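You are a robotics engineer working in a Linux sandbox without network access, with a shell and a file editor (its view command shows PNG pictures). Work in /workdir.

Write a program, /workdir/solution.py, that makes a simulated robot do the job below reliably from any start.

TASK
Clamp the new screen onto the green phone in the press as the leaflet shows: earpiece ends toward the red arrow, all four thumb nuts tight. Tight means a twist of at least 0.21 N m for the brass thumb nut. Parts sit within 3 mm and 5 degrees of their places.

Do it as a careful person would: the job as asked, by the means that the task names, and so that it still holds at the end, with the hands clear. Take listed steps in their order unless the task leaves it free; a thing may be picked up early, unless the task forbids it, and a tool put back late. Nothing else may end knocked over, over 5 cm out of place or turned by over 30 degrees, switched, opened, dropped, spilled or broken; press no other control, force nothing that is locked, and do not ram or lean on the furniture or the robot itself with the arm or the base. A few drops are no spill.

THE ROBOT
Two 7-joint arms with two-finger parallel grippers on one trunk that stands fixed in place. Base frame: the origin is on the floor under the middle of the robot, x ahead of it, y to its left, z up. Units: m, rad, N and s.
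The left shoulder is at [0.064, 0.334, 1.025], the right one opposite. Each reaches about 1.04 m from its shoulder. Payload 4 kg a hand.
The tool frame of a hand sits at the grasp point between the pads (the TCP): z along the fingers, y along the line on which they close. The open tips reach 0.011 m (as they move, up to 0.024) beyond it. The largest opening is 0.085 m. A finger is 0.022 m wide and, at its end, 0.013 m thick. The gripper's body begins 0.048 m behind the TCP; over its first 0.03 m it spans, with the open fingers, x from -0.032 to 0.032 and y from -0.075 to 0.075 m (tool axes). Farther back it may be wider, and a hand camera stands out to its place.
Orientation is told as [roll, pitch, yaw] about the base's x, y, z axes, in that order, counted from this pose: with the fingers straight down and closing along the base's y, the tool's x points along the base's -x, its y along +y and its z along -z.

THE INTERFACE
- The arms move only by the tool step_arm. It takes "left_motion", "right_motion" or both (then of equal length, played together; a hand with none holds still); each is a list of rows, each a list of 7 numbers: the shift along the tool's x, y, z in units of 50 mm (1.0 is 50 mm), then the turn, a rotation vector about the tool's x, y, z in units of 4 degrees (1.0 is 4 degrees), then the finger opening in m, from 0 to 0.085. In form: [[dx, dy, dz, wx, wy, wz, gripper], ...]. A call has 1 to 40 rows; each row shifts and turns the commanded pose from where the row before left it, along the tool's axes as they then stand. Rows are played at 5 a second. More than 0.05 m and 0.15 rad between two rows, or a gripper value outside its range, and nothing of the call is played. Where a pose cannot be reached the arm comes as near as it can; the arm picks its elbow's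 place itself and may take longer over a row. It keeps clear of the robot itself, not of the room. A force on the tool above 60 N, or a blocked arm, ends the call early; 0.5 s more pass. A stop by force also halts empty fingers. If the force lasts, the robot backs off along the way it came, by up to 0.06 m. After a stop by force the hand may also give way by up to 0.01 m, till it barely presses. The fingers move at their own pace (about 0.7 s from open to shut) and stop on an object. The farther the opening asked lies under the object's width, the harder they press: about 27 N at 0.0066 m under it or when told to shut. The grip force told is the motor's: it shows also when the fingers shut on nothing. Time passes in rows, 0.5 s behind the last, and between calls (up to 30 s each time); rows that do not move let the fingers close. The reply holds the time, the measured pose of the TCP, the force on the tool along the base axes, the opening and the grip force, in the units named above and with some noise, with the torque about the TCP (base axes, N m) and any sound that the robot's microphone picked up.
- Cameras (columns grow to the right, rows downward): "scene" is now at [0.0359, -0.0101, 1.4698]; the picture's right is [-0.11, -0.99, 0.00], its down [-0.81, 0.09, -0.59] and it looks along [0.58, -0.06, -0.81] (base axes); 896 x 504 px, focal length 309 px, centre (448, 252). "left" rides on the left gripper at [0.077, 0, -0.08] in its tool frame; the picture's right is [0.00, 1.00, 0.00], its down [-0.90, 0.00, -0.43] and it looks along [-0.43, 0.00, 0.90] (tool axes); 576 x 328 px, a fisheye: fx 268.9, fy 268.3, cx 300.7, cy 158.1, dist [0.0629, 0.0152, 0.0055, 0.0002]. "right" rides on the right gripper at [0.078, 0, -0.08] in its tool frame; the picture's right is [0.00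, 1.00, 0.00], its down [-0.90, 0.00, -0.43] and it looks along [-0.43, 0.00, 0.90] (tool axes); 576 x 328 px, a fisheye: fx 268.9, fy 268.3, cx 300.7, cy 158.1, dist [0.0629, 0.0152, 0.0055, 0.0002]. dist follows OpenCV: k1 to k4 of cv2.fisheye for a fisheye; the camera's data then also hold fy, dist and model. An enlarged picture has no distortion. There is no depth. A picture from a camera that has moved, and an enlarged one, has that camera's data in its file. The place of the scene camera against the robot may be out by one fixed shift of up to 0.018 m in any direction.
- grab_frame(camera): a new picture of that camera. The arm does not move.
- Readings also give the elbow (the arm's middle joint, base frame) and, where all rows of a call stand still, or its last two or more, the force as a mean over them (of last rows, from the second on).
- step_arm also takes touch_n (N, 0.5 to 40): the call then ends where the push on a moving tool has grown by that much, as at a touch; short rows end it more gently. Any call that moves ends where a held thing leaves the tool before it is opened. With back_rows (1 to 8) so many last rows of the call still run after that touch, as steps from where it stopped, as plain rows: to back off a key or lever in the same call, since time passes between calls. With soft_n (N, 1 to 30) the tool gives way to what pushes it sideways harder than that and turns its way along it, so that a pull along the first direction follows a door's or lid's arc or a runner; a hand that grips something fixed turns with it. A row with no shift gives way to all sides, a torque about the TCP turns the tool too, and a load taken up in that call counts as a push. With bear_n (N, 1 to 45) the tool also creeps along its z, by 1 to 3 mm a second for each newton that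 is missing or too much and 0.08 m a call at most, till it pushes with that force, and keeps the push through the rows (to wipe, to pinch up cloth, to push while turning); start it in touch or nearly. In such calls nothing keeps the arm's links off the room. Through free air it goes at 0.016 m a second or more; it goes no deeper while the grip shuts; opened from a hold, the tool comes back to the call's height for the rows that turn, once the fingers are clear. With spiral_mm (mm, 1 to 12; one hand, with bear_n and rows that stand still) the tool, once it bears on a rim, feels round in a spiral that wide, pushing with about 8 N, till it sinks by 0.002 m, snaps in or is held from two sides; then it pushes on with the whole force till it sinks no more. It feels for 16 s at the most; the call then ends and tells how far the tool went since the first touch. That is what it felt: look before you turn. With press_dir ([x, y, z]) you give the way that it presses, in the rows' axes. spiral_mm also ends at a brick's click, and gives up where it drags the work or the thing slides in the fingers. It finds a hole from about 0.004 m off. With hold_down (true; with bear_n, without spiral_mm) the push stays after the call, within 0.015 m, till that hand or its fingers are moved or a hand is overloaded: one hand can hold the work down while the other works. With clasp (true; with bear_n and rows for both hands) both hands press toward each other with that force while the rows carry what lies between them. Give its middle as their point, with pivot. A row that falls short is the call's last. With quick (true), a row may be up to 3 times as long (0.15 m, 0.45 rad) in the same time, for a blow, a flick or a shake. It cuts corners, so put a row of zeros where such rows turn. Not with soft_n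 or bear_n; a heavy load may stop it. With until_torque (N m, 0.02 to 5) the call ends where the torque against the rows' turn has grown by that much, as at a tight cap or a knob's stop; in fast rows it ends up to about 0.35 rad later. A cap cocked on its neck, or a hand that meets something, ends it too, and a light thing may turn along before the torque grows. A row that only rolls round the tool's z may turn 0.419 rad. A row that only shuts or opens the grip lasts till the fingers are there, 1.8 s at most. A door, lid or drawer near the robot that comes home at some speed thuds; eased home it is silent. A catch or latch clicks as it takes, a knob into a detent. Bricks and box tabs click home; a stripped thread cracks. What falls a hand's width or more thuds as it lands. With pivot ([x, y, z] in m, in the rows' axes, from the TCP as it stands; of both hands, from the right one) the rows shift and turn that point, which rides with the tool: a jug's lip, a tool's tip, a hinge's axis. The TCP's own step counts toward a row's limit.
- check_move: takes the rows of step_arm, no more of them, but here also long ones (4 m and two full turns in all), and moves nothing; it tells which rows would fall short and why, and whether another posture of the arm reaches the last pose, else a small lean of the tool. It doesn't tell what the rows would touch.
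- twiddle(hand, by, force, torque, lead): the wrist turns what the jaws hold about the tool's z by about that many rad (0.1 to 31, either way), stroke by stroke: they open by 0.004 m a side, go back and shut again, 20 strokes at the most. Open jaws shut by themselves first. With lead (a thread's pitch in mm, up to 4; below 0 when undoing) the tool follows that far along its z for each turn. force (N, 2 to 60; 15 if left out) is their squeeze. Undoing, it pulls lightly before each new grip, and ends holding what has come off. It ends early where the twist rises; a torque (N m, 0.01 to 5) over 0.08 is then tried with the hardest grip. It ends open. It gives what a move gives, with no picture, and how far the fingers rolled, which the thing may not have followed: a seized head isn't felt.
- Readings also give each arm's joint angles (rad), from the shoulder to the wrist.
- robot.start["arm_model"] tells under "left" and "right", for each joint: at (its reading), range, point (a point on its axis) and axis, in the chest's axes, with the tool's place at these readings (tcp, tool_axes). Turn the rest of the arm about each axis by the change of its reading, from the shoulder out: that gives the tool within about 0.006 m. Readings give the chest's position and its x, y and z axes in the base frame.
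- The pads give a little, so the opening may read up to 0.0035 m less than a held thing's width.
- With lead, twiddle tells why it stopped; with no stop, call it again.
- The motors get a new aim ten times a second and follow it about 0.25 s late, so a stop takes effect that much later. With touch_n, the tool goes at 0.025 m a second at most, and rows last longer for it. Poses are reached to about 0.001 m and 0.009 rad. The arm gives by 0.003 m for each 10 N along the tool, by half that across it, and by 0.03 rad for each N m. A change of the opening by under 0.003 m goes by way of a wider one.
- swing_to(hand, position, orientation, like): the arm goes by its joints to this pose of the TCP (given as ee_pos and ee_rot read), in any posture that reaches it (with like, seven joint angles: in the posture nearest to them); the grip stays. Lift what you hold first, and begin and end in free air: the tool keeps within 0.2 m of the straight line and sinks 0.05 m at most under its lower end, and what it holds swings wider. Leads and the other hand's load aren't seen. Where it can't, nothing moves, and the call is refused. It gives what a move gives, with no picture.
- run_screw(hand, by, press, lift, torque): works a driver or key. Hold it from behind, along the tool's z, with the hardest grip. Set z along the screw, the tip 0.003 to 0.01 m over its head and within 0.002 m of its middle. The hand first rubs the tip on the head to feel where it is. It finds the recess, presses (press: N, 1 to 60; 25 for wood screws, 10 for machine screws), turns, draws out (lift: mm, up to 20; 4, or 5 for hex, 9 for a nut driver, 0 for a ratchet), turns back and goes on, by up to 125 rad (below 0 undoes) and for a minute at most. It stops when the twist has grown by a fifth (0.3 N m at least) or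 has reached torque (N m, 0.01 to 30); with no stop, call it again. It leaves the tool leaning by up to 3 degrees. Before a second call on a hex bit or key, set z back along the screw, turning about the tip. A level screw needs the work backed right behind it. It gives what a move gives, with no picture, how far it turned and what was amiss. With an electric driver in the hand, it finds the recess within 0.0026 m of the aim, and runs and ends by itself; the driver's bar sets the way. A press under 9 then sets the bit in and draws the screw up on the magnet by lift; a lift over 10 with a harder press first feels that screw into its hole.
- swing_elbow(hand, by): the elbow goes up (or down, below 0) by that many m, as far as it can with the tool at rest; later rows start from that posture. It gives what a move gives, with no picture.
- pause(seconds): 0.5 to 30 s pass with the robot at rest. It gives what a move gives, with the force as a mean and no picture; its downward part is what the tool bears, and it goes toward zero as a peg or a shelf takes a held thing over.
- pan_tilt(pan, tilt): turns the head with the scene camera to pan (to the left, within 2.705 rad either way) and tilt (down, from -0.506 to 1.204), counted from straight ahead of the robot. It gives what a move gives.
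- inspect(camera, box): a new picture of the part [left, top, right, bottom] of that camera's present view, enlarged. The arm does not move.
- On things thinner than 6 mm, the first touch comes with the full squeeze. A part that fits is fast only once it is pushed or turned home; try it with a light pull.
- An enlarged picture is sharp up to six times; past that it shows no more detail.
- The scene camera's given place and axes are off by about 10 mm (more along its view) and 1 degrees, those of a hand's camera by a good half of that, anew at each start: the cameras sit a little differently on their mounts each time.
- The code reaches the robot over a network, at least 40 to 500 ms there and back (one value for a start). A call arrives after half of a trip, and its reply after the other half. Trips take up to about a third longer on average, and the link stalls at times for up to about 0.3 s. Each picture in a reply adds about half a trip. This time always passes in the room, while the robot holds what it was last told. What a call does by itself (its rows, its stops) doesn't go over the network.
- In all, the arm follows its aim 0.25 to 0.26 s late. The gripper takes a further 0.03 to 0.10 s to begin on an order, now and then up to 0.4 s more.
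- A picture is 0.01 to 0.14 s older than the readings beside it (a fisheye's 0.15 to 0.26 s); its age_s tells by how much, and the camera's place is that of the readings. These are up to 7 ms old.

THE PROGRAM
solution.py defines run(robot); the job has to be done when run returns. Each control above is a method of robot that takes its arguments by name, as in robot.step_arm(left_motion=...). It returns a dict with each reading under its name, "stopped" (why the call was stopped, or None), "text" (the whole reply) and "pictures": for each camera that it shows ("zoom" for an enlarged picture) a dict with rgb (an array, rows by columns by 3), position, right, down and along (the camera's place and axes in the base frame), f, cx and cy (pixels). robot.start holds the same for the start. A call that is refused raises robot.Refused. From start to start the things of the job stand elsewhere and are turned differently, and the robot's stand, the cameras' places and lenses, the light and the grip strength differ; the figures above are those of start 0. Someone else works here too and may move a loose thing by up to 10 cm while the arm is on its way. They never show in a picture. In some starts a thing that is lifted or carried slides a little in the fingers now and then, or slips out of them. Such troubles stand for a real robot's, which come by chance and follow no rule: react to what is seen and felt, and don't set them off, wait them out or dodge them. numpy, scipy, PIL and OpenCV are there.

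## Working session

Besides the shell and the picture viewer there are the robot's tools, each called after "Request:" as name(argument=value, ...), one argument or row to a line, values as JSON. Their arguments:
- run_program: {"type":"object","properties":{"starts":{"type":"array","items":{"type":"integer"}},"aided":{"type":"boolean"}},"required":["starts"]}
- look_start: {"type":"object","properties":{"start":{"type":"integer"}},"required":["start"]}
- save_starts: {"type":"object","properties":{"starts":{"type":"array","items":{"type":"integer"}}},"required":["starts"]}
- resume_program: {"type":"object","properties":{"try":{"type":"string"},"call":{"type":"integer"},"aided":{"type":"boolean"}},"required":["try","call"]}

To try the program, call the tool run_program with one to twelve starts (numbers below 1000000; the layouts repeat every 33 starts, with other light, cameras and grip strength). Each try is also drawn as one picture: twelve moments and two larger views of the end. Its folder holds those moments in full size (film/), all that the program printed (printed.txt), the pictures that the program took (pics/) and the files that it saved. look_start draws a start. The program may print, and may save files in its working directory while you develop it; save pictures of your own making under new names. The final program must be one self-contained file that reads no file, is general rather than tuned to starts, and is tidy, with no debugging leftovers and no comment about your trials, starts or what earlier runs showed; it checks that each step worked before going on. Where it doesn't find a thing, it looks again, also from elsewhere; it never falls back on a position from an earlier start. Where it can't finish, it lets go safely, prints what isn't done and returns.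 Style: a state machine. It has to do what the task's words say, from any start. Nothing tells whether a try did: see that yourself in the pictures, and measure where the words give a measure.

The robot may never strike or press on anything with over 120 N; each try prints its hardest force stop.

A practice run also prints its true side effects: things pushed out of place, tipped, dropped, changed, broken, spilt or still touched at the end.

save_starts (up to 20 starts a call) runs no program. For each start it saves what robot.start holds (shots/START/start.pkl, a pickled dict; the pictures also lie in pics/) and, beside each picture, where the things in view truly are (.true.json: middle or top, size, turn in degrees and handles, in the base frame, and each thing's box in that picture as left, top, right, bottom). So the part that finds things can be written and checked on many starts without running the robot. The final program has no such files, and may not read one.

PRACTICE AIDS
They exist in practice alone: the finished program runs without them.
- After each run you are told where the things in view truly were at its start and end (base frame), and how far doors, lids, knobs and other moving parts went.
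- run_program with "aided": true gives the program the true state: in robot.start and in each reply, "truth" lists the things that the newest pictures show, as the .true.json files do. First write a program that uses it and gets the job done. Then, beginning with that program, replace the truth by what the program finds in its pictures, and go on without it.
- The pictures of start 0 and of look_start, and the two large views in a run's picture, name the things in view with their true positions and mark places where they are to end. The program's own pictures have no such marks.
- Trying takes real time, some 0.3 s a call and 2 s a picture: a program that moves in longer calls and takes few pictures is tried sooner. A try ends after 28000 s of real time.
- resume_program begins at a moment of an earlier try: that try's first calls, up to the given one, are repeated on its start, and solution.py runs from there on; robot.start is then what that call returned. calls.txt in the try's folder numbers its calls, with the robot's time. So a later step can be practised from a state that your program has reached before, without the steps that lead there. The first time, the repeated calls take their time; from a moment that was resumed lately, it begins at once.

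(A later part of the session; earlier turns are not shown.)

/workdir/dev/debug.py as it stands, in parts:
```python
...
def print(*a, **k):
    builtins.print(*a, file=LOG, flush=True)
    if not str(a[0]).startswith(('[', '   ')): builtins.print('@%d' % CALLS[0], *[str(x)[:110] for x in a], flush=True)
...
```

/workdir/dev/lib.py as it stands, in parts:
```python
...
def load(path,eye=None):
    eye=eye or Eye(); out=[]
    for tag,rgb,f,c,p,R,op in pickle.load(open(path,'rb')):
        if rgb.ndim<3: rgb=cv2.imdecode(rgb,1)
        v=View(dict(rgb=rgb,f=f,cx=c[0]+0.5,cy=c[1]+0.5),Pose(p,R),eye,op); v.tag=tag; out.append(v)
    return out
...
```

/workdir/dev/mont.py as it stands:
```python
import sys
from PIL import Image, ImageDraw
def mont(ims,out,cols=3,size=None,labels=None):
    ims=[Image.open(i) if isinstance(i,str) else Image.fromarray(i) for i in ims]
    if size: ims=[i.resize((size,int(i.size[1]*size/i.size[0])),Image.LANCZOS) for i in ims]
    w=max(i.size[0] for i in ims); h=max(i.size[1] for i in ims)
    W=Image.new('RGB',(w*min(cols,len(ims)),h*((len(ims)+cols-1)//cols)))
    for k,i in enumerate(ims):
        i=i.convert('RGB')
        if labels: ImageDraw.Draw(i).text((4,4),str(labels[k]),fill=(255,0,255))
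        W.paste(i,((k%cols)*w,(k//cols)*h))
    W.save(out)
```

```bash
cd /workdir/dev; cat 70_job.py
```

```text
# ---------------------------------------------------------------- the job

BENCH_GUESS = 0.74          # only for aiming the first pictures; the true height is felt
TOUCH = 4.0                 # N
THREAD_LEAD = 1.25 * MM
SNUG, TIGHT = 0.10, 0.28    # N m: as each nut is run down, and in the crosswise round that follows
PLAY = {PAD: 2.0 * MM, PHONE: 2.0 * MM, SCREEN: 0.9 * MM, PLATE: 2.2 * MM, NUT: 1.5 * MM}   # off its seat, at most
PATIENCE = 24               # tries at one step of the leaflet
ELSEWHERE = [(0.0, 0.0), (0.05, 0.07), (-0.04, -0.03), (0.0, 0.14)]     # shifts of the overviews, in turn


class Job:
    """The state machine. Each state is a method that does one step, checks it, and returns the next state.

    get_ready > measure_up > choose > approach > take > carry > lower > let_go > check > choose ...
    A nut goes from lower by start_nut to turn_nut; a part that has no room for the fingers goes by slide.
    Any setback leads to recover > survey > choose; the end, good or bad, is finish.
    """

    def __init__(self, robot):
        self.robot = robot
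        self.right, self.left = Arm(robot, "right"), Arm(robot, "left")
        self.arm = self.right
        self.bench = None
        self.part = self.grasp = None       # what is being worked on, and how
        self.in_hand = self.source = None   # a held part's pose in the tool frame, and where the tool took it
        self.tries = self.surveys = 0

    def run(self):
        state = self.get_ready
        while state:
            try:
                state = state()
            except (Setback, self.robot.Refused) as setback:
                print(f"{state.__name__}: {setback}")
                self.tries += 1
                state = self.recover if self.tries < PATIENCE else self.finish

    # ------------------------------------------------------------ moving

    def travel(self, goal, then=()):
        """Takes the working hand through the air to the goal, by the first way that is clear."""
        arm, bench = self.arm, self.bench
        load = self.in_hand.to_outer(Thing(self.part.kind, Pose()).footprint()) if self.in_hand else np.zeros((0, 3))
        relief = Relief(bench, without=[self.part] if self.in_hand else [])
        middle = bench.press.pose.p + (-0.04, 0.28 * (arm is self.left), 0.17)
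        high = [pose.shifted(0.05 * UP) for pose in (arm.aim, goal)]
        hubs = [Pose(middle, facing(pose.yaw + 180)) for pose in (arm.aim, goal)]
        for stops in ([], high, hubs[:1], hubs[1:], hubs, [high[0], *hubs, high[1]]):
            postures = [arm.chain.posture([stop], bench.wall) for stop in stops]
            postures.append(arm.chain.posture([goal, *then], bench.wall))
            if (all(posture is not None for posture in postures)
                    and way_is_clear(arm, [arm.joints, *postures], load, relief, bench.wall)
                    and all(map(arm.swing, [*stops, goal], postures))):
                return
        raise Setback("no clear way")

    def rise(self):
        """Lifts the fingers, and what they hold, straight up to where they travel. Tells whether they got there."""
        arm, level = self.arm, self.bench.level if self.bench else BENCH_GUESS
        points = finger_points(arm.opening)
        if self.in_hand:
            points = np.vstack([points, self.in_hand.to_outer(Thing(self.part.kind, Pose()).hull())])
        lift = level + CRUISE - arm.aim.to_outer(points)[:, 2].min()
        return lift < 2 * MM or arm.move(arm.aim.shifted(lift * UP), pace=0.005, touch_n=15)

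    def parking(self, arm):
        return Pose([0.34, 0.36 if arm is self.left else -0.28, 1.08], facing(180))

    def switch_to(self, arm):
        if arm is not self.arm:
            self.travel(self.parking(self.arm))
            self.arm = arm
        if arm is self.left and not arm.eye.known:
            self.learn_left_eye()

    def holding(self):
        return self.in_hand is not None and abs(self.arm.width - self.part.kind.hold.width) < 6 * MM

    def unload(self):
        """Sets down what is still held, where it came from if it can get there, and lifts the hand clear."""
        arm = self.arm
        if self.holding() and self.rise():
            try:
                self.travel(self.source.shifted(CRUISE * UP), then=[self.source])
            except Setback as setback:
                print(f"putting the {self.part.kind.name} down where it is: {setback}")
            arm.move(arm.aim.shifted(-0.15 * UP), pace=0.004, touch_n=TOUCH)
        if self.in_hand:
            arm.grip(self.part.kind.hold.width + 0.008)
            self.bench.loose.remove(self.part)
        self.in_hand = None
        self.rise()

    # ------------------------------------------------------------ looking

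    def overview(self, x, y):
        R = facing(180, 12)
        goal = Pose(np.array([x, y, BENCH_GUESS + 0.43]) - R @ LENS.p, R)
        while self.arm.chain.stretch(goal.p, R) > 0.98:
            goal = goal.shifted(0.01 * unit((self.arm.chain.shoulder - goal.p) * (1, 1, 0)))
        if self.right.eye.known:
            self.travel(goal)
        else:
            require(self.arm.swing(goal), "cannot get over the bench")
        return self.arm.enlarge([105, 0, 495, 170])

    def overviews(self):
        self.switch_to(self.right)
        self.arm.grip(SHUT)
        x, y = self.bench.press.pose.p[:2] + ELSEWHERE[self.surveys % len(ELSEWHERE)]
        self.surveys += 1
        return [self.overview(min(x - 0.03, 0.63), y + side) for side in (0.26, 0.06, -0.14)]

    def views_of(self, fixture, distance, stances):
        views, centre = [], fixture.pose.to_outer([0, 0, fixture.kind.blocks[0, 4]])
        for stance in stances:
            if self.arm.swing(viewpoint(centre, distance, facing(*stance), -0.12)):
                views.append(self.arm.look(fixture.hull(5 * MM)))
        require(views, f"cannot look at the {fixture.kind.name}")
        return views

    def learn_left_eye(self):
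        """Finds how the left camera sits and shows colours, by the rack that the right one has measured."""
        rack = self.bench.rack
        require(rack, "the rack is not in sight")
        self.arm.grip(SHUT)
        balance(self.overview(rack.pose.p[0] - 0.08, rack.pose.p[1] + 0.10), self.bench.level)
        rack.pin()
        views = self.views_of(rack, 0.30, [(270, -5, 0), (0, -5, 10), (320, -15, 0)])
        require(calibrate(rack, views), "the pictures of the rack disagree")
        self.arm.eye.known = True

    def sight(self, expected, others=()):
        """Looks closely at the part, and at the press if that is near. Returns where the tool truly is."""
        part, press = self.part, self.bench.press
        part.expect(expected, shift=0.005, lift=0.003, lean=0.05)
        near = np.linalg.norm((expected.p - press.pose.p)[:2]) < 0.08
        hulls = [Thing(part.kind, pose).hull(8 * MM) for pose in (expected, *others)]
        view = self.arm.look(np.vstack(hulls + [press.hull()] * int(near)))
        locate(part, view, others)
        require(part.match > part.kind.sure, f"the {part.kind.name} is not where it should be")
        if near:
            seen = view.tool.inverse() @ part.pose
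            press.covers = [part] if part.kind is not PLATE else []
            fit([press], [view], CLOSE_FIT[1:])
            press.covers = []
            view.slack *= press.match > 0.45
            part.pose = view.tool.nudged(view.slack) @ seen
        return view.tool.nudged(view.slack)

    def sight_load(self):
        """Sees how the part sits in the fingers. Returns where the tool truly is."""
        require(self.holding(), f"the {self.part.kind.name} has left the fingers")
        tips = Pose([0, 0, tip_reach(self.arm.width)])
        swung = [self.arm.aim @ tips @ Pose(R=turn("y", angle)) @ tips.inverse() @ self.in_hand for angle in (-10, 10)]
        tool = self.sight(self.arm.aim @ self.in_hand, swung)
        self.in_hand = tool.inverse() @ self.part.pose
        return tool

    # ------------------------------------------------------------ the states: finding things

    def get_ready(self):
        """Puts the left arm aside and finds the press."""
        require(self.left.swing(self.parking(self.left)), "cannot put the left arm aside")
        self.right.grip(SHUT)
        view = self.overview(*np.add((0.50, -0.20), ELSEWHERE[self.tries % len(ELSEWHERE)]))
        balance(view, BENCH_GUESS)
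        _, pose = likely_places(PRESS, colour_classes([view], BENCH_GUESS), BENCH_GUESS, 1)[0]
        either_way = [fixture_in(view, PRESS, Pose(pose.p, pose.R @ turn("z", yaw))) for yaw in (0, 180)]
        press = max(either_way, key=lambda press: press.match)
        require(press.match > 0.55, "the press is not in sight")
        press.expect(Pose(press.pose.p, turn("z", press.pose.yaw)), lift=0.02)
        self.bench = Bench(press)
        return self.measure_up

    def measure_up(self):
        """Measures the press and the camera's mount together, feels the bench's height, and finds the parts."""
        arm, bench, press = self.arm, self.bench, self.bench.press
        wide = self.overviews()
        close = self.views_of(press, 0.23, [(340, 12, 0), (260, 5, 12), (100, 5, 12), (180, 20, 0)])
        require(calibrate(press, close), "the pictures of the press disagree")
        fit([press], close + wide, CLOSE_FIT[2:], loose_mount=True)
        bench.survey(wide)

        spots = Relief(bench).flat_spots(0.025, 0.025)
        spot = spots[np.linalg.norm(spots - press.pose.p, axis=1).argmin()]
        tool = Pose(spot + (tip_reach(arm.width) + 0.004) * UP, facing(180))
        self.travel(tool.shifted(0.05 * UP))
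        felt = []
        for _ in range(3):
            arm.move(tool.shifted(0.003 * UP), touch_n=TOUCH)
            require(not arm.move(tool.shifted(-0.012 * UP), pace=0.002, touch_n=3), "nothing is under the fingers")
            felt.append(arm.measured.p[2] - tip_reach(arm.width) - spot[2])
        self.rise()
        require(abs(np.mean(felt)) < 0.004, "the bench is not where it looked to be")
        press.expect(press.pose.shifted(np.mean(felt) * UP), lift=0.0001)
        fit([press], close + wide, CLOSE_FIT[2:], loose_mount=True)
        press.pin()
        arm.eye.known = True
        bench.rack = None
        bench.survey(wide)
        return self.choose

    def survey(self):
        """Finds the loose parts anew."""
        views = self.overviews()
        self.bench.survey(views)
        return self.choose

    def choose(self):
        """Decides what to move next, and how."""
        bench, arms = self.bench, [self.right, self.left]
        self.tries += 1
        if self.tries > PATIENCE:
            return self.finish
        if len(bench.stack) == len(LEAFLET_ORDER):
            self.part = next((part for part in bench.stack if part.kind is NUT and part.twist < TIGHT), None)
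            return self.revisit if self.part else self.finish

        kind, seat = LEAFLET_ORDER[len(bench.stack)], bench.seat()
        parts = sorted((part for part in bench.loose if part.kind is kind),
                       key=lambda part: (len(bench.in_the_way(part)), np.linalg.norm(part.pose.p - seat.p)))
        require(parts, f"the {kind.name} is not in sight")
        self.part = parts[0]
        off = self.part.offset_from(seat)
        if not self.part.inspected and np.linalg.norm(off[:2]) < 6 * MM and abs(off[5]) < 0.1:
            return self.revisit

        seats = [(Pose(seat.p, seat.R @ turn("z", yaw)), 0) for yaw in np.arange(0, 360, kind.alike or 90)]
        blocking = bench.in_the_way(parts[0])
        tasks = [(part, spare_places(part, bench) + ([] if blocking else seats)) for part in blocking or parts]
        for plan, worst in ((plan_grasp, 4), (plan_making_room, 2), (plan_grasp, 20), (plan_making_room, 20),
                            (plan_making_room, None)):
            for self.part, goals in tasks:
                self.grasp = plan(arms, self.part, goals, bench, worst)
                if self.grasp:
                    return self.approach
        raise Setback(f"no way to take the {self.part.kind.name}")

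    # ------------------------------------------------------------ the states: moving a part

    def approach(self):
        """Brings the fingers over the part, and makes sure of where it lies."""
        part, bench, planned = self.part, self.bench, self.grasp
        self.switch_to(planned.arm)
        self.arm.grip(planned.opening)
        self.travel(planned.hover(part.pose, bench.level), then=[planned.at(part.pose)])
        believed = part.pose
        self.sight(believed)
        bench.settle(part)
        if np.linalg.norm(part.pose.p - believed.p) > 0.006:
            return self.choose
        if planned.manner == "carry":
            self.grasp = plan_grasp([self.arm], part, [(planned.goal, 0)], bench)
        else:
            self.grasp = plan_slide(planned.manner, [self.arm], part, planned.goal.p - believed.p, bench, bench.tried)
        if not self.grasp:
            return self.choose
        if np.linalg.norm(spin_between(self.grasp.at(part.pose).R, self.arm.aim.R)) > 0.5:
            self.travel(self.grasp.hover(part.pose, bench.level), then=[self.grasp.at(part.pose)])
        return self.take if planned.manner == "carry" else self.slide

    def take(self):
        """Grips the part and lifts it."""
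        arm, part = self.arm, self.part
        self.source = self.grasp.at(part.pose)
        across = square_to(self.source.R[:, 1], part.pose.R[:, 2])
        arm.opening = self.grasp.opening
        self.bench.margin += 1
        require(arm.move(self.grasp.hover(part.pose, self.bench.level), rest=0), f"stopped over the {part.kind.name}")
        arm.move(self.source.shifted(0.014 * across), self.source, pace=0.005, touch_n=TOUCH)
        require((arm.aim.p - self.source.p) @ across < 2 * MM, f"the fingers met something by the {part.kind.name}")
        arm.grip(part.kind.hold.width - 0.009)
        self.in_hand = self.grasp.tool.inverse()
        require(self.holding(), f"the {part.kind.name} is not between the fingers")
        require(self.rise(), f"the {part.kind.name} did not come up")
        self.sight_load()
        self.bench.margin = 1
        return self.carry

    def carry(self):
        """Takes the part over its goal."""
        goal, level = self.grasp.goal, self.bench.level
        tool = self.grasp.release @ self.in_hand.inverse()
        self.travel(tool.shifted((level + CRUISE - goal.p[2]) * UP), then=onward(self.part.kind, tool, goal, level))
        return self.lower

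    def lower(self):
        """Lines the part up by sight just over its goal, lowers it till it touches, and looks whether it is in."""
        arm, part, goal, release = self.arm, self.part, self.grasp.goal, self.grasp.release
        relief = Relief(self.bench, without=[part])
        rim = relief.under(Thing(part.kind, goal).footprint(margin=0.004, spacing=0.002)).max()
        poised = (rim + 0.003 - goal.p[2]) * UP
        seating = self.bench.is_seat(goal)
        lowered, drift = False, np.zeros(6)
        for attempt in range(12):
            tool = self.sight_load()
            off, wanted = release.step_to(part.pose), release @ self.in_hand.inverse()
            aside = np.linalg.norm(off[:2]) + 0.5 * part.kind.half[0] * abs(off[5])
            propped = max(relief.depth(wanted.to_outer(finger_points(arm.width))), 0)
            require(propped < 6 * MM, f"the {part.kind.name} sits badly in the fingers")
            slack = (0.06 * attempt if seating else 3) * MM
            if lowered and off[2] < propped + 2.5 * MM and aside < PLAY[part.kind] + slack:
                return self.start_nut if seating and part.kind is NUT else self.let_go
            if not lowered:
                drift = 0.7 * tool.step_to(arm.aim)
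            wanted = wanted.nudged(drift)
            lowered = (not lowered and aside < 0.7 * MM + slack and np.linalg.norm(off[3:5]) < 0.02
                       and (off[2] < poised[2] + 2 * MM or not seating))
            if lowered:
                arm.move(wanted.shifted(-0.003 * UP), pace=0.003, touch_n=3)
            else:
                raised = arm.aim.shifted(max(poised[2] - off[2], 0) * UP)
                level = wanted.shifted(max(poised[2], off[2]) * UP)
                arm.move(*[raised, level] * int(abs(off[2] - poised[2]) > 2 * MM), wanted.shifted(poised),
                         pace=0.005, touch_n=8)
        raise Setback(f"the {part.kind.name} will not go in")

    def let_go(self):
        """Opens the fingers and lifts them clear."""
        self.arm.grip(self.part.kind.hold.width + 0.007)
        self.in_hand, self.part.pose = None, self.grasp.goal
        require(self.rise(), "the fingers are caught")
        return self.check

    def slide(self):
        """Pushes the part along from behind, or draws it along under the finger tips."""
        arm, part = self.arm, self.part
        start, shift = self.grasp.at(part.pose), self.grasp.goal.p - part.pose.p
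        self.bench.tried.append(start.to_outer(tip_reach(SHUT) * UP))
        arm.opening = SHUT
        require(arm.move(self.grasp.hover(part.pose, self.bench.level), rest=3), f"stopped over the {part.kind.name}")
        if self.grasp.manner == "push":
            arm.move(start.shifted(0.02 * UP), start, pace=0.005, touch_n=TOUCH)
            require(arm.aim.p[2] < start.p[2] + 1.5 * MM, f"the fingers met something by the {part.kind.name}")
            arm.move(arm.aim.shifted(shift + RUN_UP * unit(shift)), pace=0.004, touch_n=8)
            arm.move(arm.aim.shifted(-2 * MM * unit(shift)), touch_n=8)
        else:
            touched = not arm.move(start.shifted(0.008 * UP), start.shifted(-0.006 * UP), pace=0.004, touch_n=2)
            require(touched and arm.aim.p[2] < start.p[2] + 4 * MM, f"the fingers missed the {part.kind.name}")
            arm.bear(*[arm.aim] * 3, arm.aim.shifted(shift), force=4)
        gone = np.clip((arm.aim.p - start.p) @ shift / (shift @ shift), 0, 1)
        require(self.rise(), "the fingers are caught")
        part.pose = part.pose.shifted(gone * shift)
        return self.check

    def revisit(self):
        """Brings the right hand over a part that is in the press already."""
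        self.switch_to(self.right)
        self.arm.grip(self.part.kind.hold.width + 0.014)
        height = self.bench.level + CRUISE + 0.012 + tip_reach(self.arm.opening)
        self.travel(Pose([*self.part.pose.p[:2], height], facing(180)))
        return self.turn_nut if self.part.kind is NUT else self.check

    def check(self):
        """Sees where the part has come to lie. One that is nearly in its seat is nudged home."""
        bench, part, seat = self.bench, self.part, self.bench.seat()
        self.sight(part.pose, [Pose(part.pose.p, turn("z", part.pose.yaw))])
        part.inspected = True
        off = part.offset_from(seat)
        aside, askew = np.linalg.norm(off[:2]), abs(off[5])
        if part.kind is not LEAFLET_ORDER[len(bench.stack)] or part.kind is NUT or aside > 5 * MM or askew > 0.06:
            bench.settle(part)
            return self.choose
        high, tilted = (1.1 * MM, 0.016) if part.kind is SCREEN else (2 * MM, 0.025)
        if aside < PLAY[part.kind] + 0.3 * MM and abs(off[2]) < high and np.linalg.norm(off[3:5]) < tilted:
            part.pose = Pose([*part.pose.p[:2], seat.p[2]], turn("z", part.pose.yaw))
            return self.advance()
        self.tries += 1
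        home = -unit(off[:3] * (1, 1, 0)) * (aside + 1.5 * MM)
        self.grasp = part.kind is SCREEN and self.tries < PATIENCE and plan_slide("drag", [self.arm], part, home, bench)
        return self.slide if self.grasp else self.choose

    def advance(self):
        if self.part in self.bench.loose:
            self.bench.loose.remove(self.part)
            self.bench.stack.append(self.part)
        self.tries, self.surveys, self.bench.tried = 0, 0, []
        return self.choose

    # ------------------------------------------------------------ the states: the nuts

    def start_nut(self):
        """Gives the nut half a turn while pressing on it, and tries with a light pull whether the thread has it."""
        arm, stud = self.arm, self.grasp.goal
        arm.bear(*half_turn(arm.aim, stud.p), force=4)
        if arm.move(arm.aim.shifted(0.008 * UP), pace=0.002, touch_n=9):
            self.tries += 1
            require(self.tries < PATIENCE, "the nut does not take on its thread")
            return self.carry if self.rise() else self.recover
        require(self.holding(), "the nut has left the fingers")
        arm.grip(NUT.hold.width + 0.014)
        self.in_hand, self.part.pose = None, stud.shifted(-2 * MM * UP)
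        return self.turn_nut

    def turn_nut(self):
        """Turns the nut until it is seen down on the plate and has taken the twist that is due."""
        arm, nut, press = self.arm, self.part, self.bench.press.pose
        due = TIGHT if nut in self.bench.stack else SNUG
        stud = press.to_outer([*STUDS[np.linalg.norm(STUDS - press.to_inner(nut.pose.p)[:2], axis=1).argmin()], NUT_SEAT])
        nut.inspected = True
        for _ in range(7):
            tool = self.sight(Pose([*stud[:2], nut.pose.p[2]]))
            require(np.linalg.norm((nut.pose.p - stud)[:2]) < 2.5 * MM and nut.pose.tilt < 6, "the nut is not on its stud")
            to_go = np.clip(nut.pose.p[2] - stud[2], 0, STUD_TOP - NUT_SEAT)
            if to_go < 2 * MM and nut.twist >= due:
                require(self.rise(), "the fingers are caught")
                return self.advance()
            centred = Pose(stud + (to_go + 4 * MM + tip_reach(NUT.hold.width)) * UP, facing(arm.aim.yaw + 180))
            centred = centred.shifted(0.7 * (arm.aim.p - tool.p))
            above = centred.shifted(max(arm.aim.p[2] - centred.p[2], 0) * UP)
            require(arm.move(above, centred, pace=0.005, touch_n=8), "the fingers met something by the nut")
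            nut.twist = arm.twiddle(min(31, 4 + 2 * np.pi * to_go / THREAD_LEAD), THREAD_LEAD, due)
            nut.pose = Pose(stud + max(to_go + arm.aim.p[2] - centred.p[2], 0) * UP)
        raise Setback("the nut will not go tight")

    # ------------------------------------------------------------ the states: setbacks and the end

    def recover(self):
        """Gets the hand empty and clear, to look at everything afresh."""
        self.unload()
        return self.survey if self.right.eye.known else self.get_ready

    def finish(self):
        """Takes the hand away and says what is left undone."""
        try:
            self.unload()
            if self.right.eye.known:
                self.travel(self.parking(self.arm))
        except (Setback, self.robot.Refused) as setback:
            print(f"finish: {setback}")
        stack = self.bench.stack if self.bench else []
        undone = [f"a {kind.name} is not in place" for kind in LEAFLET_ORDER[len(stack):]]
        undone += ["a nut is not tight" for part in stack if part.kind is NUT and part.twist < TIGHT]
        print("Not done: " + ", ".join(undone) if undone else "Done: the press is loaded and its four nuts are tight.")


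def run(robot):
    Job(robot).run()
```

```bash
cd /workdir/dev; cat debug.py off.py resume.py ed.py L t_v.py t_choose.py
```

```text
# ---------------------------------------------------------------- debugging layer
import pickle, sys, time, base64, zlib
np.set_printoptions(precision=2, suppress=True, linewidth=200)
VIEWS, JOB, CALLS = [], [None], [0]
NAMES = {PAD: 'pad', PHONE: 'green phone', SCREEN: 'new screen', PLATE: 'plate', NUT: 'nut'}
DEG = np.array([1e3] * 3 + [57.3] * 3)
TRUTH = [[]]
import builtins
LOG = open('log.txt', 'w')
def print(*a, **k):
    builtins.print(*a, file=LOG, flush=True)
    if not str(a[0]).startswith(('[', '   ')): builtins.print('@%d' % CALLS[0], *[str(x)[:110] for x in a], flush=True)
def note(*a): print('   ', *a)
class Spy:
    def __init__(s, robot): s.robot, s.start, s.Refused = robot, robot.start, robot.Refused; s.t = 0
    def __getattr__(s, name):
        f = getattr(s.robot, name)
        def call(**k):
            CALLS[0] += 1
            try: r = f(**k)
            except s.Refused as e:
                CALLS[0] -= 1; note('REFUSED', name, e); raise
            if r.get('truth'): TRUTH[0] = r['truth']
            s.t = r.get('time_s', s.t)
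            if r.get('stopped') and 'as was asked' not in str(r['stopped']): note('STOP', name, r['stopped'])
            for line in r.get('text', '').splitlines():
                if 'sound' in line.lower() or 'heard' in line.lower(): note('SOUND', line[:200])
            return r
        return call
def describe(g):
    if not g: return 'NONE'
    y, r, p = Rotation.from_matrix(g.tool.R @ DOWNWARD).as_euler('ZXY', degrees=True)
    tip = g.tool.to_outer([0, 0, tip_reach(g.opening - 0.007)]) * 1e3
    return g.manner + ' %s c%.1f y%.0f p%.0f r%.1f x%.0f,%.0f z%.1f o%.0f goal %s' % (g.arm.name[0], g.cost, y, p, r, tip[0], tip[1], tip[2], g.opening * 1e3, g.goal.p * 1e3)
def versus(part):
    things = TRUTH[0]['things'] if isinstance(TRUTH[0], dict) else TRUTH[0]
    c = part.pose.to_outer([0, 0, part.kind.height / 2])
    same = [t for t in things if NAMES[part.kind] in t['name']]
    s = 'm%.2f %s tilt %.1f' % (part.match, c * 1e3, part.pose.tilt)
    if same:
        t = min(same, key=lambda u: np.linalg.norm(c - u['centre']))
        s += ' | true %s tilt %s yaw %s' % (np.array(t['centre']) * 1e3, t['tilt'], t['yaw'])
    return s
def save_views():
    pickle.dump(VIEWS, open('views.pkl', 'wb'))
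def snapshot(job):
    def thing(t): return t and (t.kind.name, t.pose.p, t.pose.R, t.twist, t.inspected)
    b = job.bench
    return dict(press=thing(b.press), rack=thing(b.rack), loose=[thing(t) for t in b.loose], stack=[thing(t) for t in b.stack], wall=b.wall,
                clutter=zlib.compress(b.clutter.astype(np.float16).tobytes()), arm=job.arm.name,
                eyes={a.name: (a.eye.mount.p, a.eye.mount.R, a.eye.gain, a.eye.known) for a in (job.left, job.right)},
                arms={a.name: (a.aim.p, a.aim.R, a.opening) for a in (job.left, job.right)})
def restore(job, s):
    kinds = {k.name: k for k in (PRESS, RACK, PAD, PHONE, SCREEN, PLATE, NUT)}
    def thing(t):
        if not t: return None
        o = Thing(kinds[t[0]], Pose(t[1], t[2]))
        if len(t) > 3: o.twist, o.inspected = t[3:]
        return o
    b = job.bench = Bench(thing(s['press'])); b.press.pin(); b.rack = thing(s['rack']); b.wall = s['wall']
    b.loose, b.stack = [thing(t) for t in s['loose']], [thing(t) for t in s['stack']]
    b.clutter = np.frombuffer(zlib.decompress(s['clutter']), np.float16).reshape(FINE.shape).astype(float)
    tall = np.abs(b.clutter - 0.28) < 0.001
    b.clutter = np.where(tall & (np.abs(np.maximum.accumulate(b.clutter * ~tall, axis=0)) < 0.1), np.minimum(0.025 + 2.5e-3 * tall.cumsum(axis=0), 0.28), b.clutter)
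    for a in (job.left, job.right):
        e = s['eyes'][a.name]; a.eye.mount, a.eye.gain, a.eye.known = Pose(e[0], e[1]), e[2], e[3]
        p, R, a.opening = s['arms'][a.name]; a.aim = Pose(p, R)
    job.arm = getattr(job, s['arm'])
SNAPS = {}
def watch(name, after):
    plain = getattr(Job, name)
    def state(self, *a, **k):
        if name == 'choose':
            SNAPS[CALLS[0]] = snapshot(self); pickle.dump(SNAPS, open('snaps.pkl', 'wb'))
        try: return plain(self, *a, **k)
        finally:
            try: print('[%d %.0fs] %s' % (CALLS[0], self.robot.t, name), after(self), flush=True)
            except Exception as e: print('[%d] %s (%r)' % (CALLS[0], name, e))
    state.__name__ = name
    setattr(Job, name, state)
_enlarge = Arm.enlarge
def enlarge(self, box):
    v = _enlarge(self, box); j = JOB[0]
    VIEWS.append(('%d %s' % (CALLS[0], j.part.kind.name if j.part else ''), cv2.imencode('.png', v.rgb)[1], v.f, v.centre, v.tool.p, v.tool.R, v.opening))
    return v
Arm.enlarge = enlarge
watch('measure_up', lambda j: '%s yaw %.2f mount %s loose %s' % (j.bench.press.pose.p * 1e3, j.bench.press.pose.yaw, LENS.step_to(j.right.eye.mount) * DEG, ''.join(t.kind.name[:2] for t in j.bench.loose)))
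watch('learn_left_eye', lambda j: 'mount %s %s' % (LENS.step_to(j.left.eye.mount) * DEG, j.bench.rack.matches))
watch('survey', lambda j: [t.kind.name for t in j.bench.loose])
watch('choose', lambda j: j.part and j.part.kind.name + ' ' + describe(j.grasp))
watch('approach', lambda j: versus(j.part) + ' ' + describe(j.grasp))
watch('take', lambda j: 'width %.1f force %.0f' % (j.arm.width * 1e3, j.arm.reading('finger_force')))
watch('sight_load', lambda j: 'm%.2f/%.2f off %s slip %s' % (j.part.match, j.bench.press.match, j.grasp.release.step_to(j.part.pose) * DEG, j.grasp.tool.step_to(j.in_hand.inverse()) * DEG))
watch('slide', lambda j: '')
watch('start_nut', lambda j: 'caught' if j.in_hand is None else 'NOT CAUGHT')
_check = Job.check
def check(self):
    seat = self.bench.seat(); _sight = self.sight
    def sight(*a):
        try: return _sight(*a)
        finally: print('[%d] check off %s %s' % (CALLS[0], self.part.offset_from(seat) * DEG, versus(self.part)))
    self.sight = sight
    try: return _check(self)
    finally: del self.sight
Job.check = check
_twiddle = Arm.twiddle
def twiddle(self, by, lead, torque):
    j = JOB[0]; before = versus(j.part) + ' press m%.2f' % j.bench.press.match
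    t = _twiddle(self, by, lead, torque)
    print('[%d %.0fs] twiddle %.1f tq %.2f -> %.2f rolled %s | %s' % (CALLS[0], j.robot.t, by, torque, t, self.reply.get('fingers rolled'), before), flush=True)
    return t
Arm.twiddle = twiddle
watch('turn_nut', lambda j: versus(j.part))
_travel = Job.travel
def travel(self, goal, then=()):
    try: return _travel(self, goal, then)
    except Setback:
        pickle.dump((snapshot(self), self.arm.joints, goal.p, goal.R, [(t.p, t.R) for t in then]), open('noway%d.pkl' % CALLS[0], 'wb')); raise
Job.travel = travel
def make_job(robot):
    resumed = 'RESUME' in globals()
    if resumed:
        start, snap, CALLS[0] = pickle.loads(zlib.decompress(base64.b64decode(RESUME)))
        robot.start = {**start, **{k: v for k, v in robot.start.items() if k != 'pictures'}}
    else:
        s = {k: v for k, v in robot.start.items() if k != 'truth'}
        s['pictures'] = {n: {**p, 'rgb': np.zeros((*p['rgb'].shape[:2], 0))} for n, p in s['pictures'].items()}
        pickle.dump(s, open('start.pkl', 'wb'))
    job = JOB[0] = Job(Spy(robot))
    if resumed:
        restore(job, snap)
        def get_ready(): return job.choose
        job.get_ready = get_ready
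    return job
def run(robot):
    job = make_job(robot)
    if 'STOP_AT' in globals():
        plain = job.choose
        def choose(): return plain() if len(job.bench.stack) < STOP_AT else job.finish
        job.choose = choose
    try:
        if 'experiment' in globals(): experiment(job)
        else: job.run()
    finally: save_views()
"""offline replay helpers"""
from lib import *
import zlib
_src=open('/workdir/dev/debug.py').read()
def _grab(name):
    i=_src.index('def '+name+'('); j=i+1
    lines=_src[i:].split('\n'); out=[lines[0]]
    for l in lines[1:]:
        if l and not l.startswith(' '): break
        out.append(l)
    exec('\n'.join(out),globals())
for n in ('restore','describe'): _grab(n)
DEG = np.array([1e3] * 3 + [57.3] * 3)
class Fake:
    Refused=RuntimeError
    def __init__(s,start): s.start=start
def job_at(run,call=None,orig=None):
    d='/workdir/runs/'+run
    snaps=pickle.load(open(d+'/snaps.pkl','rb'))
    start=pickle.load(open(('/workdir/runs/'+orig if orig else d)+'/start.pkl','rb'))
    j=Job(Fake(start)); restore(j,snaps[call or min(snaps)])
    for a in (j.left,j.right):
        a.reply=dict(a.reply); q=a.chain.posture([a.aim])
        if q is not None: a.reply[a.name+'_joint angles']=q
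    return j
def views_of(run,j):
    return load('/workdir/runs/'+run+'/views.pkl',j.right.eye)
def relief_im(b,z=1.3):
    r=Relief(b); h=np.clip((r.heights-b.level)/0.05,-0.2,1)
    im=cv2.applyColorMap(((h+0.2)/1.2*255).astype(np.uint8),cv2.COLORMAP_JET)[::-1,::-1,::-1]
    return np.ascontiguousarray(im)
def noway(run,call):
    snap,q,p,R,then=pickle.load(open('/workdir/runs/%s/noway%d.pkl'%(run,call),'rb'))
    j=job_at(run); restore(j,snap); j.arm.reply=dict(j.arm.reply); j.arm.reply[j.arm.name+'_joint angles']=q
    return j,Pose(p,R),[Pose(*t) for t in then]
"""usage: resume.py RUNDIR CALL  -> writes dev/_resume.py"""
import sys,pickle,zlib,base64
d,c=sys.argv[1],int(sys.argv[2])
snaps=pickle.load(open(d+'/snaps.pkl','rb')); print(list(snaps))
import os
start=pickle.load(open(d+'/start.pkl' if os.path.exists(d+'/start.pkl') else sys.argv[3]+'/start.pkl','rb'))
open('/workdir/dev/_resume.py','w').write('\nRESUME=%r\n'%base64.b64encode(zlib.compress(pickle.dumps((start,snaps[c],c)))))
def sub(f,a,b):
    f='/workdir/dev/'+f; s=open(f).read(); assert s.count(a)==1,(f,a,s.count(a)); open(f,'w').write(s.replace(a,b))
#!/bin/sh
awk -F'[][ ]' -v a=$2 -v b=$3 '/^\[/{c=$2} c>=a && c<=b' /workdir/runs/$1/log.txt | sed 's/  */ /g; s/\[ /[/g; s/ \]/]/g' | cut -c1-${4:-170}
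from off import *
ims=[];lab=[]
for a in sys.argv[2:]:
    run,cs=a.split(':'); V=load('/workdir/runs/'+run+'/views.pkl')
    for c in cs.split(','):
        v=min(V,key=lambda v:abs(int(v.tag.split()[0])-int(c))); ims.append(v.rgb); lab.append(run+' '+v.tag)
mont(ims,'/tmp/v.png',2,int(sys.argv[1]),lab)
from off import *
import time
runs=sys.argv[1:]
for run in runs:
    snaps=pickle.load(open('/workdir/runs/'+run+'/snaps.pkl','rb'))
    for n in range(9):
        cs=[k for k,s in snaps.items() if len(s['stack'])==n]
        if not cs: continue
        j=job_at(run,min(cs)); t=time.time()
        for p in j.bench.loose: j.bench.settle(p)
        try: j.choose(); r=describe(j.grasp)
        except Setback as e: r=str(e)
        print(run,min(cs),j.part.kind.name,'tilt %.0f'%j.part.pose.tilt,j.part.pose.p*1e3,r,'%.1fs'%(time.time()-t),flush=True)
```

```bash
cd /workdir/dev; cat lib.py; ls ../runs | tail -12; ./L 026_start0 30 300 200 | head -120
```

```text
import pickle,glob,os,json,sys
for _f in sorted(glob.glob(os.path.dirname(os.path.abspath(__file__))+'/[0-9][0-9]_*.py')): exec(compile(open(_f).read(),_f,'exec'))
from mont import mont
np.set_printoptions(precision=2,suppress=True,linewidth=170)
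def load(path,eye=None):
    eye=eye or Eye(); out=[]
    for tag,rgb,f,c,p,R,op in pickle.load(open(path,'rb')):
        if rgb.ndim<3: rgb=cv2.imdecode(rgb,1)
        v=View(dict(rgb=rgb,f=f,cx=c[0]+0.5,cy=c[1]+0.5),Pose(p,R),eye,op); v.tag=tag; out.append(v)
    return out
def masked(v):
    im=v.rgb.copy(); cs,_=cv2.findContours(1-v.clear(),cv2.RETR_EXTERNAL,cv2.CHAIN_APPROX_SIMPLE); cv2.drawContours(im,cs,-1,(255,0,255),1); return im
def draw(v,things,z=1):
    im=cv2.resize(v.rgb,None,fx=z,fy=z,interpolation=cv2.INTER_CUBIC)
    for t in things:
        for o in t.outlines:
            w,px,n,s=edge_normals(v,t.pose,o)
            for p in px:
                if np.abs(p).max()<3000: cv2.circle(im,tuple(((p+0.5)*z*16-8).astype(int)),12,(255,0,255),-1,cv2.LINE_AA,4)
    return im
022_start8
023_start6
024_start6
025_start11
026_start0
026_start11
026_start15
026_start16
026_start18
026_start6
026_start8
026_start9
[30 103s] approach m1.00 [515.52 47.89 754.83] tilt 1.4 | true [515. 48. 753.] tilt 0 yaw -89.0 carry r c0.0 y180 p0 r0.0 x0,0 z-0.2 o66 goal [579.87 -164.76 752.53]
[35 113s] sight_load m1.00/0.84 off [-65.06 212.73 58.06 -0.19 0.09 1.08] slip [0.33 0.5 0.73 -1.46 -0.04 -0.1]
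[35 113s] take width 58.7 force 26
[37 115s] sight_load m1.00/0.84 off [-0.69 0.25 55.84 0.55 -0.05 -0.11] slip [0.38 0.7 0.76 -1.95 0.01 -0.05]
[39 118s] sight_load m0.97/0.83 off [-0.95 0.46 18.68 -0.29 0.17 -0.15] slip [0.49 0.6 0.7 -1.69 -0.08 -0.02]
[41 120s] sight_load m1.00/0.83 off [0.18 0.34 17.52 -0.34 0.02 -0.19] slip [0.54 0.53 0.79 -1.68 0.07 0.04]
[43 122s] sight_load m0.86/0.83 off [-0.63 0.26 0.73 0.26 0.78 0.05] slip [0.53 0.58 0.53 -1.81 -0.71 0.06]
[46] check off [-0.42 -0.15 -0.17 -0.11 0.43 0.13] m0.94 [579.48 -164.91 754.86] tilt 0.4 | true [580. -165. 754.] tilt 0 yaw -90.0
[46 127s] choose phone carry r c0.0 y180 p0 r0.0 x0,0 z1.5 o66 goal [579.87 -164.76 757.53]
[49 134s] approach m0.99 [464.87 -73.24 755.49] tilt 9.6 | true [465. -73. 755.] tilt 10 yaw -120.0 carry r c0.0 y180 p0 r0.0 x0,0 z1.5 o66 goal [579.87 -164.76 757.53]
[54 144s] sight_load m1.00/0.84 off [-115.16 90.97 61.66 3.49 -8.55 -30.96] slip [-0.2 0.01 -0.05 0.71 0.02 -0.02]
[54 144s] take width 59.0 force 23
 STOP swing_to stopped (right hand): the held thing left the tool; the commanded pose is now the measured one
carry: stopped (right hand): the held thing left the tool; the commanded pose is now the measured one
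[63 158s] survey ['screen', 'pad', 'plate', 'nut', 'nut', 'nut', 'nut']
[63 158s] choose phone carry r c0.0 y180 p0 r0.0 x0,0 z1.5 o66 goal [579.87 -164.76 757.53]
choose: the phone is not in sight
[70 178s] survey ['screen', 'pad', 'nut', 'nut', 'nut', 'nut']
[70 178s] choose phone carry r c0.0 y180 p0 r0.0 x0,0 z1.5 o66 goal [579.87 -164.76 757.53]
choose: the phone is not in sight
[77 196s] survey ['screen', 'pad', 'plate', 'nut', 'nut', 'nut', 'nut']
[77 196s] choose phone carry r c0.0 y180 p0 r0.0 x0,0 z1.5 o66 goal [579.87 -164.76 757.53]
choose: the phone is not in sight
[84 218s] survey ['phone', 'screen', 'pad', 'nut', 'nut', 'nut', 'nut']
[84 218s] choose phone carry r c0.0 y180 p0 r0.0 x0,0 z1.5 o66 goal [579.87 -164.76 757.53]
[87 238s] approach m1.00 [477.85 -95.33 773.09] tilt 25.0 | true [478. -95. 771.] tilt 25 yaw -125.0 carry r c0.0 y180 p0 r0.0 x0,0 z1.5 o66 goal [579.87 -164.76 757.53]
[92 248s] sight_load m1.00/0.84 off [-100.42 68.83 79.11 -0.74 -25.49 -35.33] slip [1.14 0.33 0.65 -0.6 -0.06 -0.]
[92 248s] take width 58.7 force 23
[94 254s] sight_load m1.00/0.83 off [-0.51 -0.07 50.66 0.09 0.21 -0.3] slip [1.16 0.37 0.69 -0.67 -0.12 0.02]
[96 257s] sight_load m1.00/0.83 off [0.29 0.99 13.41 -0.03 -0.42 0.22] slip [1.22 0.35 0.77 -0.6 -0.01 0.01]
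[98 259s] sight_load m1.00/0.85 off [-0.83 0.07 13.43 0.08 0.1 0.23] slip [1.21 0.36 0.77 -0.63 0.01 0.01]
[100 260s] sight_load m1.00/0.83 off [-0.89 0.08 12.66 0.08 0.13 -0.29] slip [1.21 0.36 0.76 -0.67 -0.04 0.01]
[102 261s] sight_load m1.00/0.86 off [0.25 -0.09 13.6 0.11 0.13 0.21] slip [1.22 0.36 0.77 -0.62 -0.03 0.01]
[104 264s] sight_load m1.00/0.83 off [-0.26 0.56 -0.21 -0.08 -0.28 -0.02] slip [1.28 0.34 0.8 -0.59 0.17 0.01]
[107] check off [-0.29 0.52 0.04 0.05 0.02 -0.02] m1.00 [579.58 -164.24 762.06] tilt 0.1 | true [580. -164. 761.] tilt 0 yaw -90.0
[107 268s] choose screen push r c0.0 y90 p-14 r-0.0 x-77,1 z-3.1 o4 goal [695.09 -216.74 747.18]
[110 290s] approach m1.00 [695.9 -160.69 748.68] tilt 14.2 | true [696. -161. 748.] tilt 14 yaw -180.0 push r c0.0 y90 p-14 r-0.0 x-77,1 z-3.1 o4 goal [695.49 -215.69 747.12]
[115 304s] slide 
[116] check off [124.5 -42.9 -20.78 -8.93 9.37 -89.61] m0.24 [704.4 -207.14 745.31] tilt 11.7 | true [703. -174. 741.] tilt 0 yaw 180.0
check: the screen is not where it should be
[123 322s] survey ['screen', 'pad', 'plate', 'nut', 'nut', 'nut', 'nut']
[123 322s] choose screen push r c0.0 y90 p-1 r-0.0 x-77,0 z-0.3 o4 goal [702.21 -229.29 741.1]
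[126 343s] approach m0.86 [702.94 -173.55 742.26] tilt 0.1 | true [703. -174. 741.] tilt 0 yaw 180.0 push r c0.0 y90 p0 r-0.1 x-77,0 z0.1 o4 goal [702.61 -228.54 740.66]
[131 357s] slide 
[132] check off [122.66 -59.3 -23.66 0.02 0.02 -90.05] m0.92 [702.24 -223.53 742.47] tilt 0.0 | true [703. -223. 741.] tilt 0 yaw -180.0
[132 357s] choose screen carry r c0.8 y180 p0 r0.0 x24,0 z-0.5 o63 goal [579.58 -164.23 764.53]
[135 374s] approach m1.00 [702.39 -224.3 742.19] tilt 0.1 | true [703. -223. 741.] tilt 0 yaw -180.0 carry r c0.8 y180 p0 r0.0 x24,0 z-0.5 o63 goal [579.58 -164.23 764.53]
[140 384s] sight_load m0.92/0.84 off [123.37 -58.83 45.27 -0.98 -0.76 -91.] slip [2.01 0.11 1.35 0.04 1.17 0.99]
[140 384s] take width 55.9 force 27
 STOP swing_to stopped (right hand): the held thing left the tool; the commanded pose is now the measured one
carry: stopped (right hand): the held thing left the tool; the commanded pose is now the measured one
[152 413s] survey ['screen', 'pad', 'plate', 'nut', 'nut', 'nut', 'nut']
[152 413s] choose screen carry r c0.0 y180 p0 r0.0 x0,0 z-0.5 o63 goal [579.58 -164.23 764.53]
[155 428s] approach m1.00 [594.96 -183.91 781.09] tilt 12.9 | true [595. -184. 779.] tilt 13 yaw -112.0 carry r c0.0 y180 p0 r0.0 x0,0 z-0.5 o63 goal [579.58 -164.23 764.53]
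 STOP step_arm stopped in row 1 (right hand): the held thing left the tool; the commanded pose is now the measured one
[158 433s] take width 44.9 force 0
take: the screen is not between the fingers
[167 446s] survey ['pad', 'plate', 'nut', 'nut', 'nut', 'nut']
[167 446s] choose screen carry r c0.0 y180 p0 r0.0 x0,0 z-0.5 o63 goal [579.58 -164.23 764.53]
choose: the screen is not in sight
[174 467s] survey ['screen', 'pad', 'nut', 'nut', 'nut', 'nut']
[174 467s] choose screen carry r c0.0 y180 p0 r0.0 x0,0 z-0.5 o63 goal [579.58 -164.23 764.53]
[177 480s] approach m1.00 [598.06 -179.52 781.56] tilt 12.2 | true [598. -179. 779.] tilt 13 yaw -109.0 carry r c0.0 y180 p0 r0.0 x0,0 z-0.5 o63 goal [579.58 -164.23 764.53]
 STOP step_arm stopped in row 1 (right hand): the held thing left the tool; the commanded pose is now the measured one
[180 486s] take width 46.6 force 0
take: the screen is not between the fingers
[189 498s] survey ['screen', 'pad', 'plate', 'nut', 'nut', 'nut', 'nut']
[189 498s] choose screen carry r c0.0 y180 p0 r0.0 x0,0 z-0.5 o63 goal [579.58 -164.23 764.53]
[192 511s] approach m1.00 [603.92 -177.9 772.39] tilt 4.5 | true [604. -178. 770.] tilt 5 yaw -96.0 carry r c0.0 y180 p0 r0.0 x0,0 z-0.5 o63 goal [579.58 -164.23 764.53]
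 STOP step_arm stopped in row 1 (right hand): the held thing left the tool; the commanded pose is now the measured one
[195 517s] take width 44.6 force 0
take: the screen is not between the fingers
[204 531s] survey ['screen', 'pad', 'nut', 'nut', 'nut', 'nut']
[204 531s] choose screen carry r c0.0 y180 p0 r0.0 x0,0 z-0.5 o63 goal [579.58 -164.23 764.53]
[207 543s] approach m1.00 [604.98 -172.23 772.04] tilt 3.7 | true [605. -172. 769.] tilt 4 yaw -96.0 carry r c0.0 y180 p0 r0.0 x0,0 z-0.5 o63 goal [579.58 -164.23 764.53]
[210 549s] take width 47.7 force 2
take: the screen is not between the fingers
[219 562s] survey ['screen', 'pad', 'plate', 'nut', 'nut', 'nut', 'nut']
[219 562s] choose screen carry r c0.0 y180 p0 r0.0 x0,0 z-0.5 o63 goal [579.58 -164.23 764.53]
[222 574s] approach m1.00 [606.99 -170.83 772.13] tilt 3.8 | true [607. -171. 770.] tilt 4 yaw -98.0 carry r c0.1 y180 p0 r0.0 x-8,0 z-0.5 o63 goal [579.58 -164.23 764.53]
 STOP step_arm stopped in row 1 (right hand): the held thing left the tool; the commanded pose is now the measured one
[225 580s] take width 44.7 force 0
take: the screen is not between the fingers
[234 594s] survey ['pad', 'nut', 'nut', 'nut', 'nut']
[234 594s] choose screen carry r c0.1 y180 p0 r0.0 x-8,0 z-0.5 o63 goal [579.58 -164.23 764.53]
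choose: the screen is not in sight
[241 609s] survey ['screen', 'pad', 'plate', 'nut', 'nut', 'nut', 'nut']
[241 609s] choose screen carry r c0.0 y180 p0 r0.0 x0,0 z-0.5 o63 goal [579.58 -164.23 764.53]
[244 621s] approach m0.99 [606.78 -173.88 772.17] tilt 3.8 | true [607. -174. 770.] tilt 4 yaw -98.0 carry r c0.0 y180 p0 r0.0 x0,0 z-0.5 o63 goal [579.58 -164.23 764.53]
 STOP step_arm stopped in row 1 (right hand): the held thing left the tool; the commanded pose is now the measured one
[248 630s] sight_load m0.99/0.94 off [27.27 -9.73 6.05 -2.6 -2.73 -7.66] slip [0. 0. 0. 0. 0. 0.]
[248 630s] take width 47.1 force 0
take: the screen has left the fingers
[256 641s] survey ['screen', 'pad', 'plate', 'nut', 'nut', 'nut', 'nut']
[256 641s] choose screen carry r c0.1 y180 p0 r0.0 x-8,0 z-0.5 o63 goal [579.58 -164.23 764.53]
[259 652s] approach m1.00 [607.85 -171.89 772.08] tilt 3.7 | true [608. -172. 770.] tilt 4 yaw -98.0 carry r c0.1 y180 p0 r0.0 x-8,0 z-0.5 o63 goal [579.58 -164.23 764.53]
 STOP step_arm stopped in row 1 (right hand): the held thing left the tool; the commanded pose is now the measured one
[262 659s] take width 47.3 force 0
take: the screen is not between the fingers
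[271 671s] survey ['screen', 'pad', 'plate', 'nut', 'nut', 'nut', 'nut']
[271 671s] choose screen carry r c0.0 y180 p0 r0.0 x0,0 z-0.5 o63 goal [579.58 -164.23 764.53]
[274 683s] approach m1.00 [610.27 -177.85 772.27] tilt 4.1 | true [610. -178. 770.] tilt 4 yaw -90.0 carry r c0.0 y180 p0 r0.0 x0,0 z-0.5 o63 goal [579.58 -164.23 764.53]
[277 689s] take width 45.4 force 3
take: the screen is not between the fingers
Not done: a screen is not in place, a pad is not in place, a plate is not in place, a nut is not in place, a nut is not in place, a nut is not in place, a nut is not in place
```

```bash
cd /workdir/dev; python3 - <<'E'
from off import *
for run in ('026_start0','026_start18'):
    V=load('/workdir/runs/'+run+'/views.pkl')
    print(run,[(v.tag.split()[0],v.rgb.shape[:2],int(v.f)) for v in V if v.f<800][:60])
E
```

```text
026_start0 [('4', (576, 576), 306), ('7', (576, 576), 306), ('9', (576, 576), 306), ('11', (576, 576), 306), ('13', (576, 576), 495), ('15', (576, 576), 473), ('17', (576, 576), 500), ('19', (576, 576), 550), ('30', (576, 576), 794), ('35', (576, 576), 556), ('37', (576, 576), 435), ('39', (576, 576), 335), ('41', (576, 576), 333), ('43', (576, 576), 268), ('46', (576, 576), 471), ('54', (576, 576), 544), ('59', (576, 576), 306), ('61', (576, 576), 306), ('63', (576, 576), 306), ('66', (576, 576), 306), ('68', (576, 576), 306), ('70', (576, 576), 306), ('73', (576, 576), 306), ('75', (576, 576), 306), ('77', (576, 576), 306), ('80', (576, 576), 306), ('82', (576, 576), 306), ('84', (576, 576), 306), ('92', (576, 576), 544), ('94', (576, 576), 437), ('96', (576, 576), 344), ('98', (576, 576), 342), ('100', (576, 576), 340), ('102', (576, 576), 343), ('104', (576, 576), 293), ('107', (576, 576), 472), ('110', (576, 576), 699), ('116', (576, 576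), 699), ('119', (576, 576), 306), ('121', (576, 576), 306), ('123', (576, 576), 306), ('126', (576, 576), 750), ('132', (576, 576), 757), ('140', (576, 576), 641), ('148', (576, 576), 306), ('150', (576, 576), 306), ('152', (576, 576), 306), ('155', (576, 576), 402), ('163', (576, 576), 306), ('165', (576, 576), 306), ('167', (576, 576), 306), ('170', (576, 576), 306), ('172', (576, 576), 306), ('174', (576, 576), 306), ('177', (576, 576), 406), ('185', (576, 576), 306), ('187', (576, 576), 306), ('189', (576, 576), 306), ('192', (576, 576), 467), ('200', (576, 576), 306)]
026_start18 [('4', (576, 576), 306), ('7', (576, 576), 306), ('9', (576, 576), 306), ('11', (576, 576), 306), ('13', (576, 576), 495), ('15', (576, 576), 473), ('17', (576, 576), 500), ('19', (576, 576), 550), ('39', (576, 576), 306), ('41', (576, 576), 306), ('43', (576, 576), 306), ('51', (576, 576), 587), ('53', (576, 576), 457), ('55', (576, 576), 336), ('57', (576, 576), 335), ('59', (576, 576), 262), ('62', (576, 576), 488), ('78', (576, 576), 583), ('80', (576, 576), 453), ('82', (576, 576), 337), ('84', (576, 576), 289), ('87', (576, 576), 487), ('90', (576, 576), 727), ('95', (576, 576), 480), ('97', (576, 576), 485), ('99', (576, 576), 475), ('105', (576, 576), 306), ('107', (576, 576), 306), ('109', (576, 576), 306), ('117', (576, 576), 575), ('122', (576, 576), 306), ('124', (576, 576), 306), ('126', (576, 576), 306), ('129', (576, 576), 306), ('131', (576, 576), 306), ('133', (576, 576), 306), ('136', (576, 576), 306), ('138', (576, 576), 306), ('140', (576, 576), 306), ('143', (576, 576), 306), ('145', (576, 576), 306), ('147', (576, 576), 306), ('150', (576, 576), 306), ('152', (576, 576), 306), ('154', (576, 576), 306), ('157', (576, 576), 306), ('159', (576, 576), 306), ('161', (576,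 576), 306), ('164', (576, 576), 306), ('166', (576, 576), 306), ('168', (576, 576), 306), ('171', (576, 576), 306), ('173', (576, 576), 306), ('175', (576, 576), 306), ('178', (576, 576), 306), ('180', (576, 576), 306), ('182', (576, 576), 306), ('185', (576, 576), 306), ('187', (576, 576), 306), ('189', (576, 576), 306)]
```

```bash
cd /workdir/dev; python3 t_v.py 1500 026_start0:59,61,163,165,155,192 026_start18:122,124,117,99
```

```text
(no output)
```

View /tmp/v.png

```text
read_image /tmp/v.png failed: ret.returncode=1, ret.stderr=b'convert: the picture is 3000x7500 pixels; each side may be at most 4096\n'
```

```bash
cd /workdir/dev; cat mont.py; sed -i 's/,2,int(sys.argv\[1\])/,3,int(sys.argv[1])/' t_v.py; python3 t_v.py 576 026_start0:59,61,163,165,155,192 026_start18:122,124,117
```

```text
import sys
from PIL import Image, ImageDraw
def mont(ims,out,cols=3,size=None,labels=None):
    ims=[Image.open(i) if isinstance(i,str) else Image.fromarray(i) for i in ims]
    if size: ims=[i.resize((size,int(i.size[1]*size/i.size[0])),Image.LANCZOS) for i in ims]
    w=max(i.size[0] for i in ims); h=max(i.size[1] for i in ims)
    W=Image.new('RGB',(w*min(cols,len(ims)),h*((len(ims)+cols-1)//cols)))
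    for k,i in enumerate(ims):
        i=i.convert('RGB')
        if labels: ImageDraw.Draw(i).text((4,4),str(labels[k]),fill=(255,0,255))
        W.paste(i,((k%cols)*w,(k//cols)*h))
    W.save(out)
```

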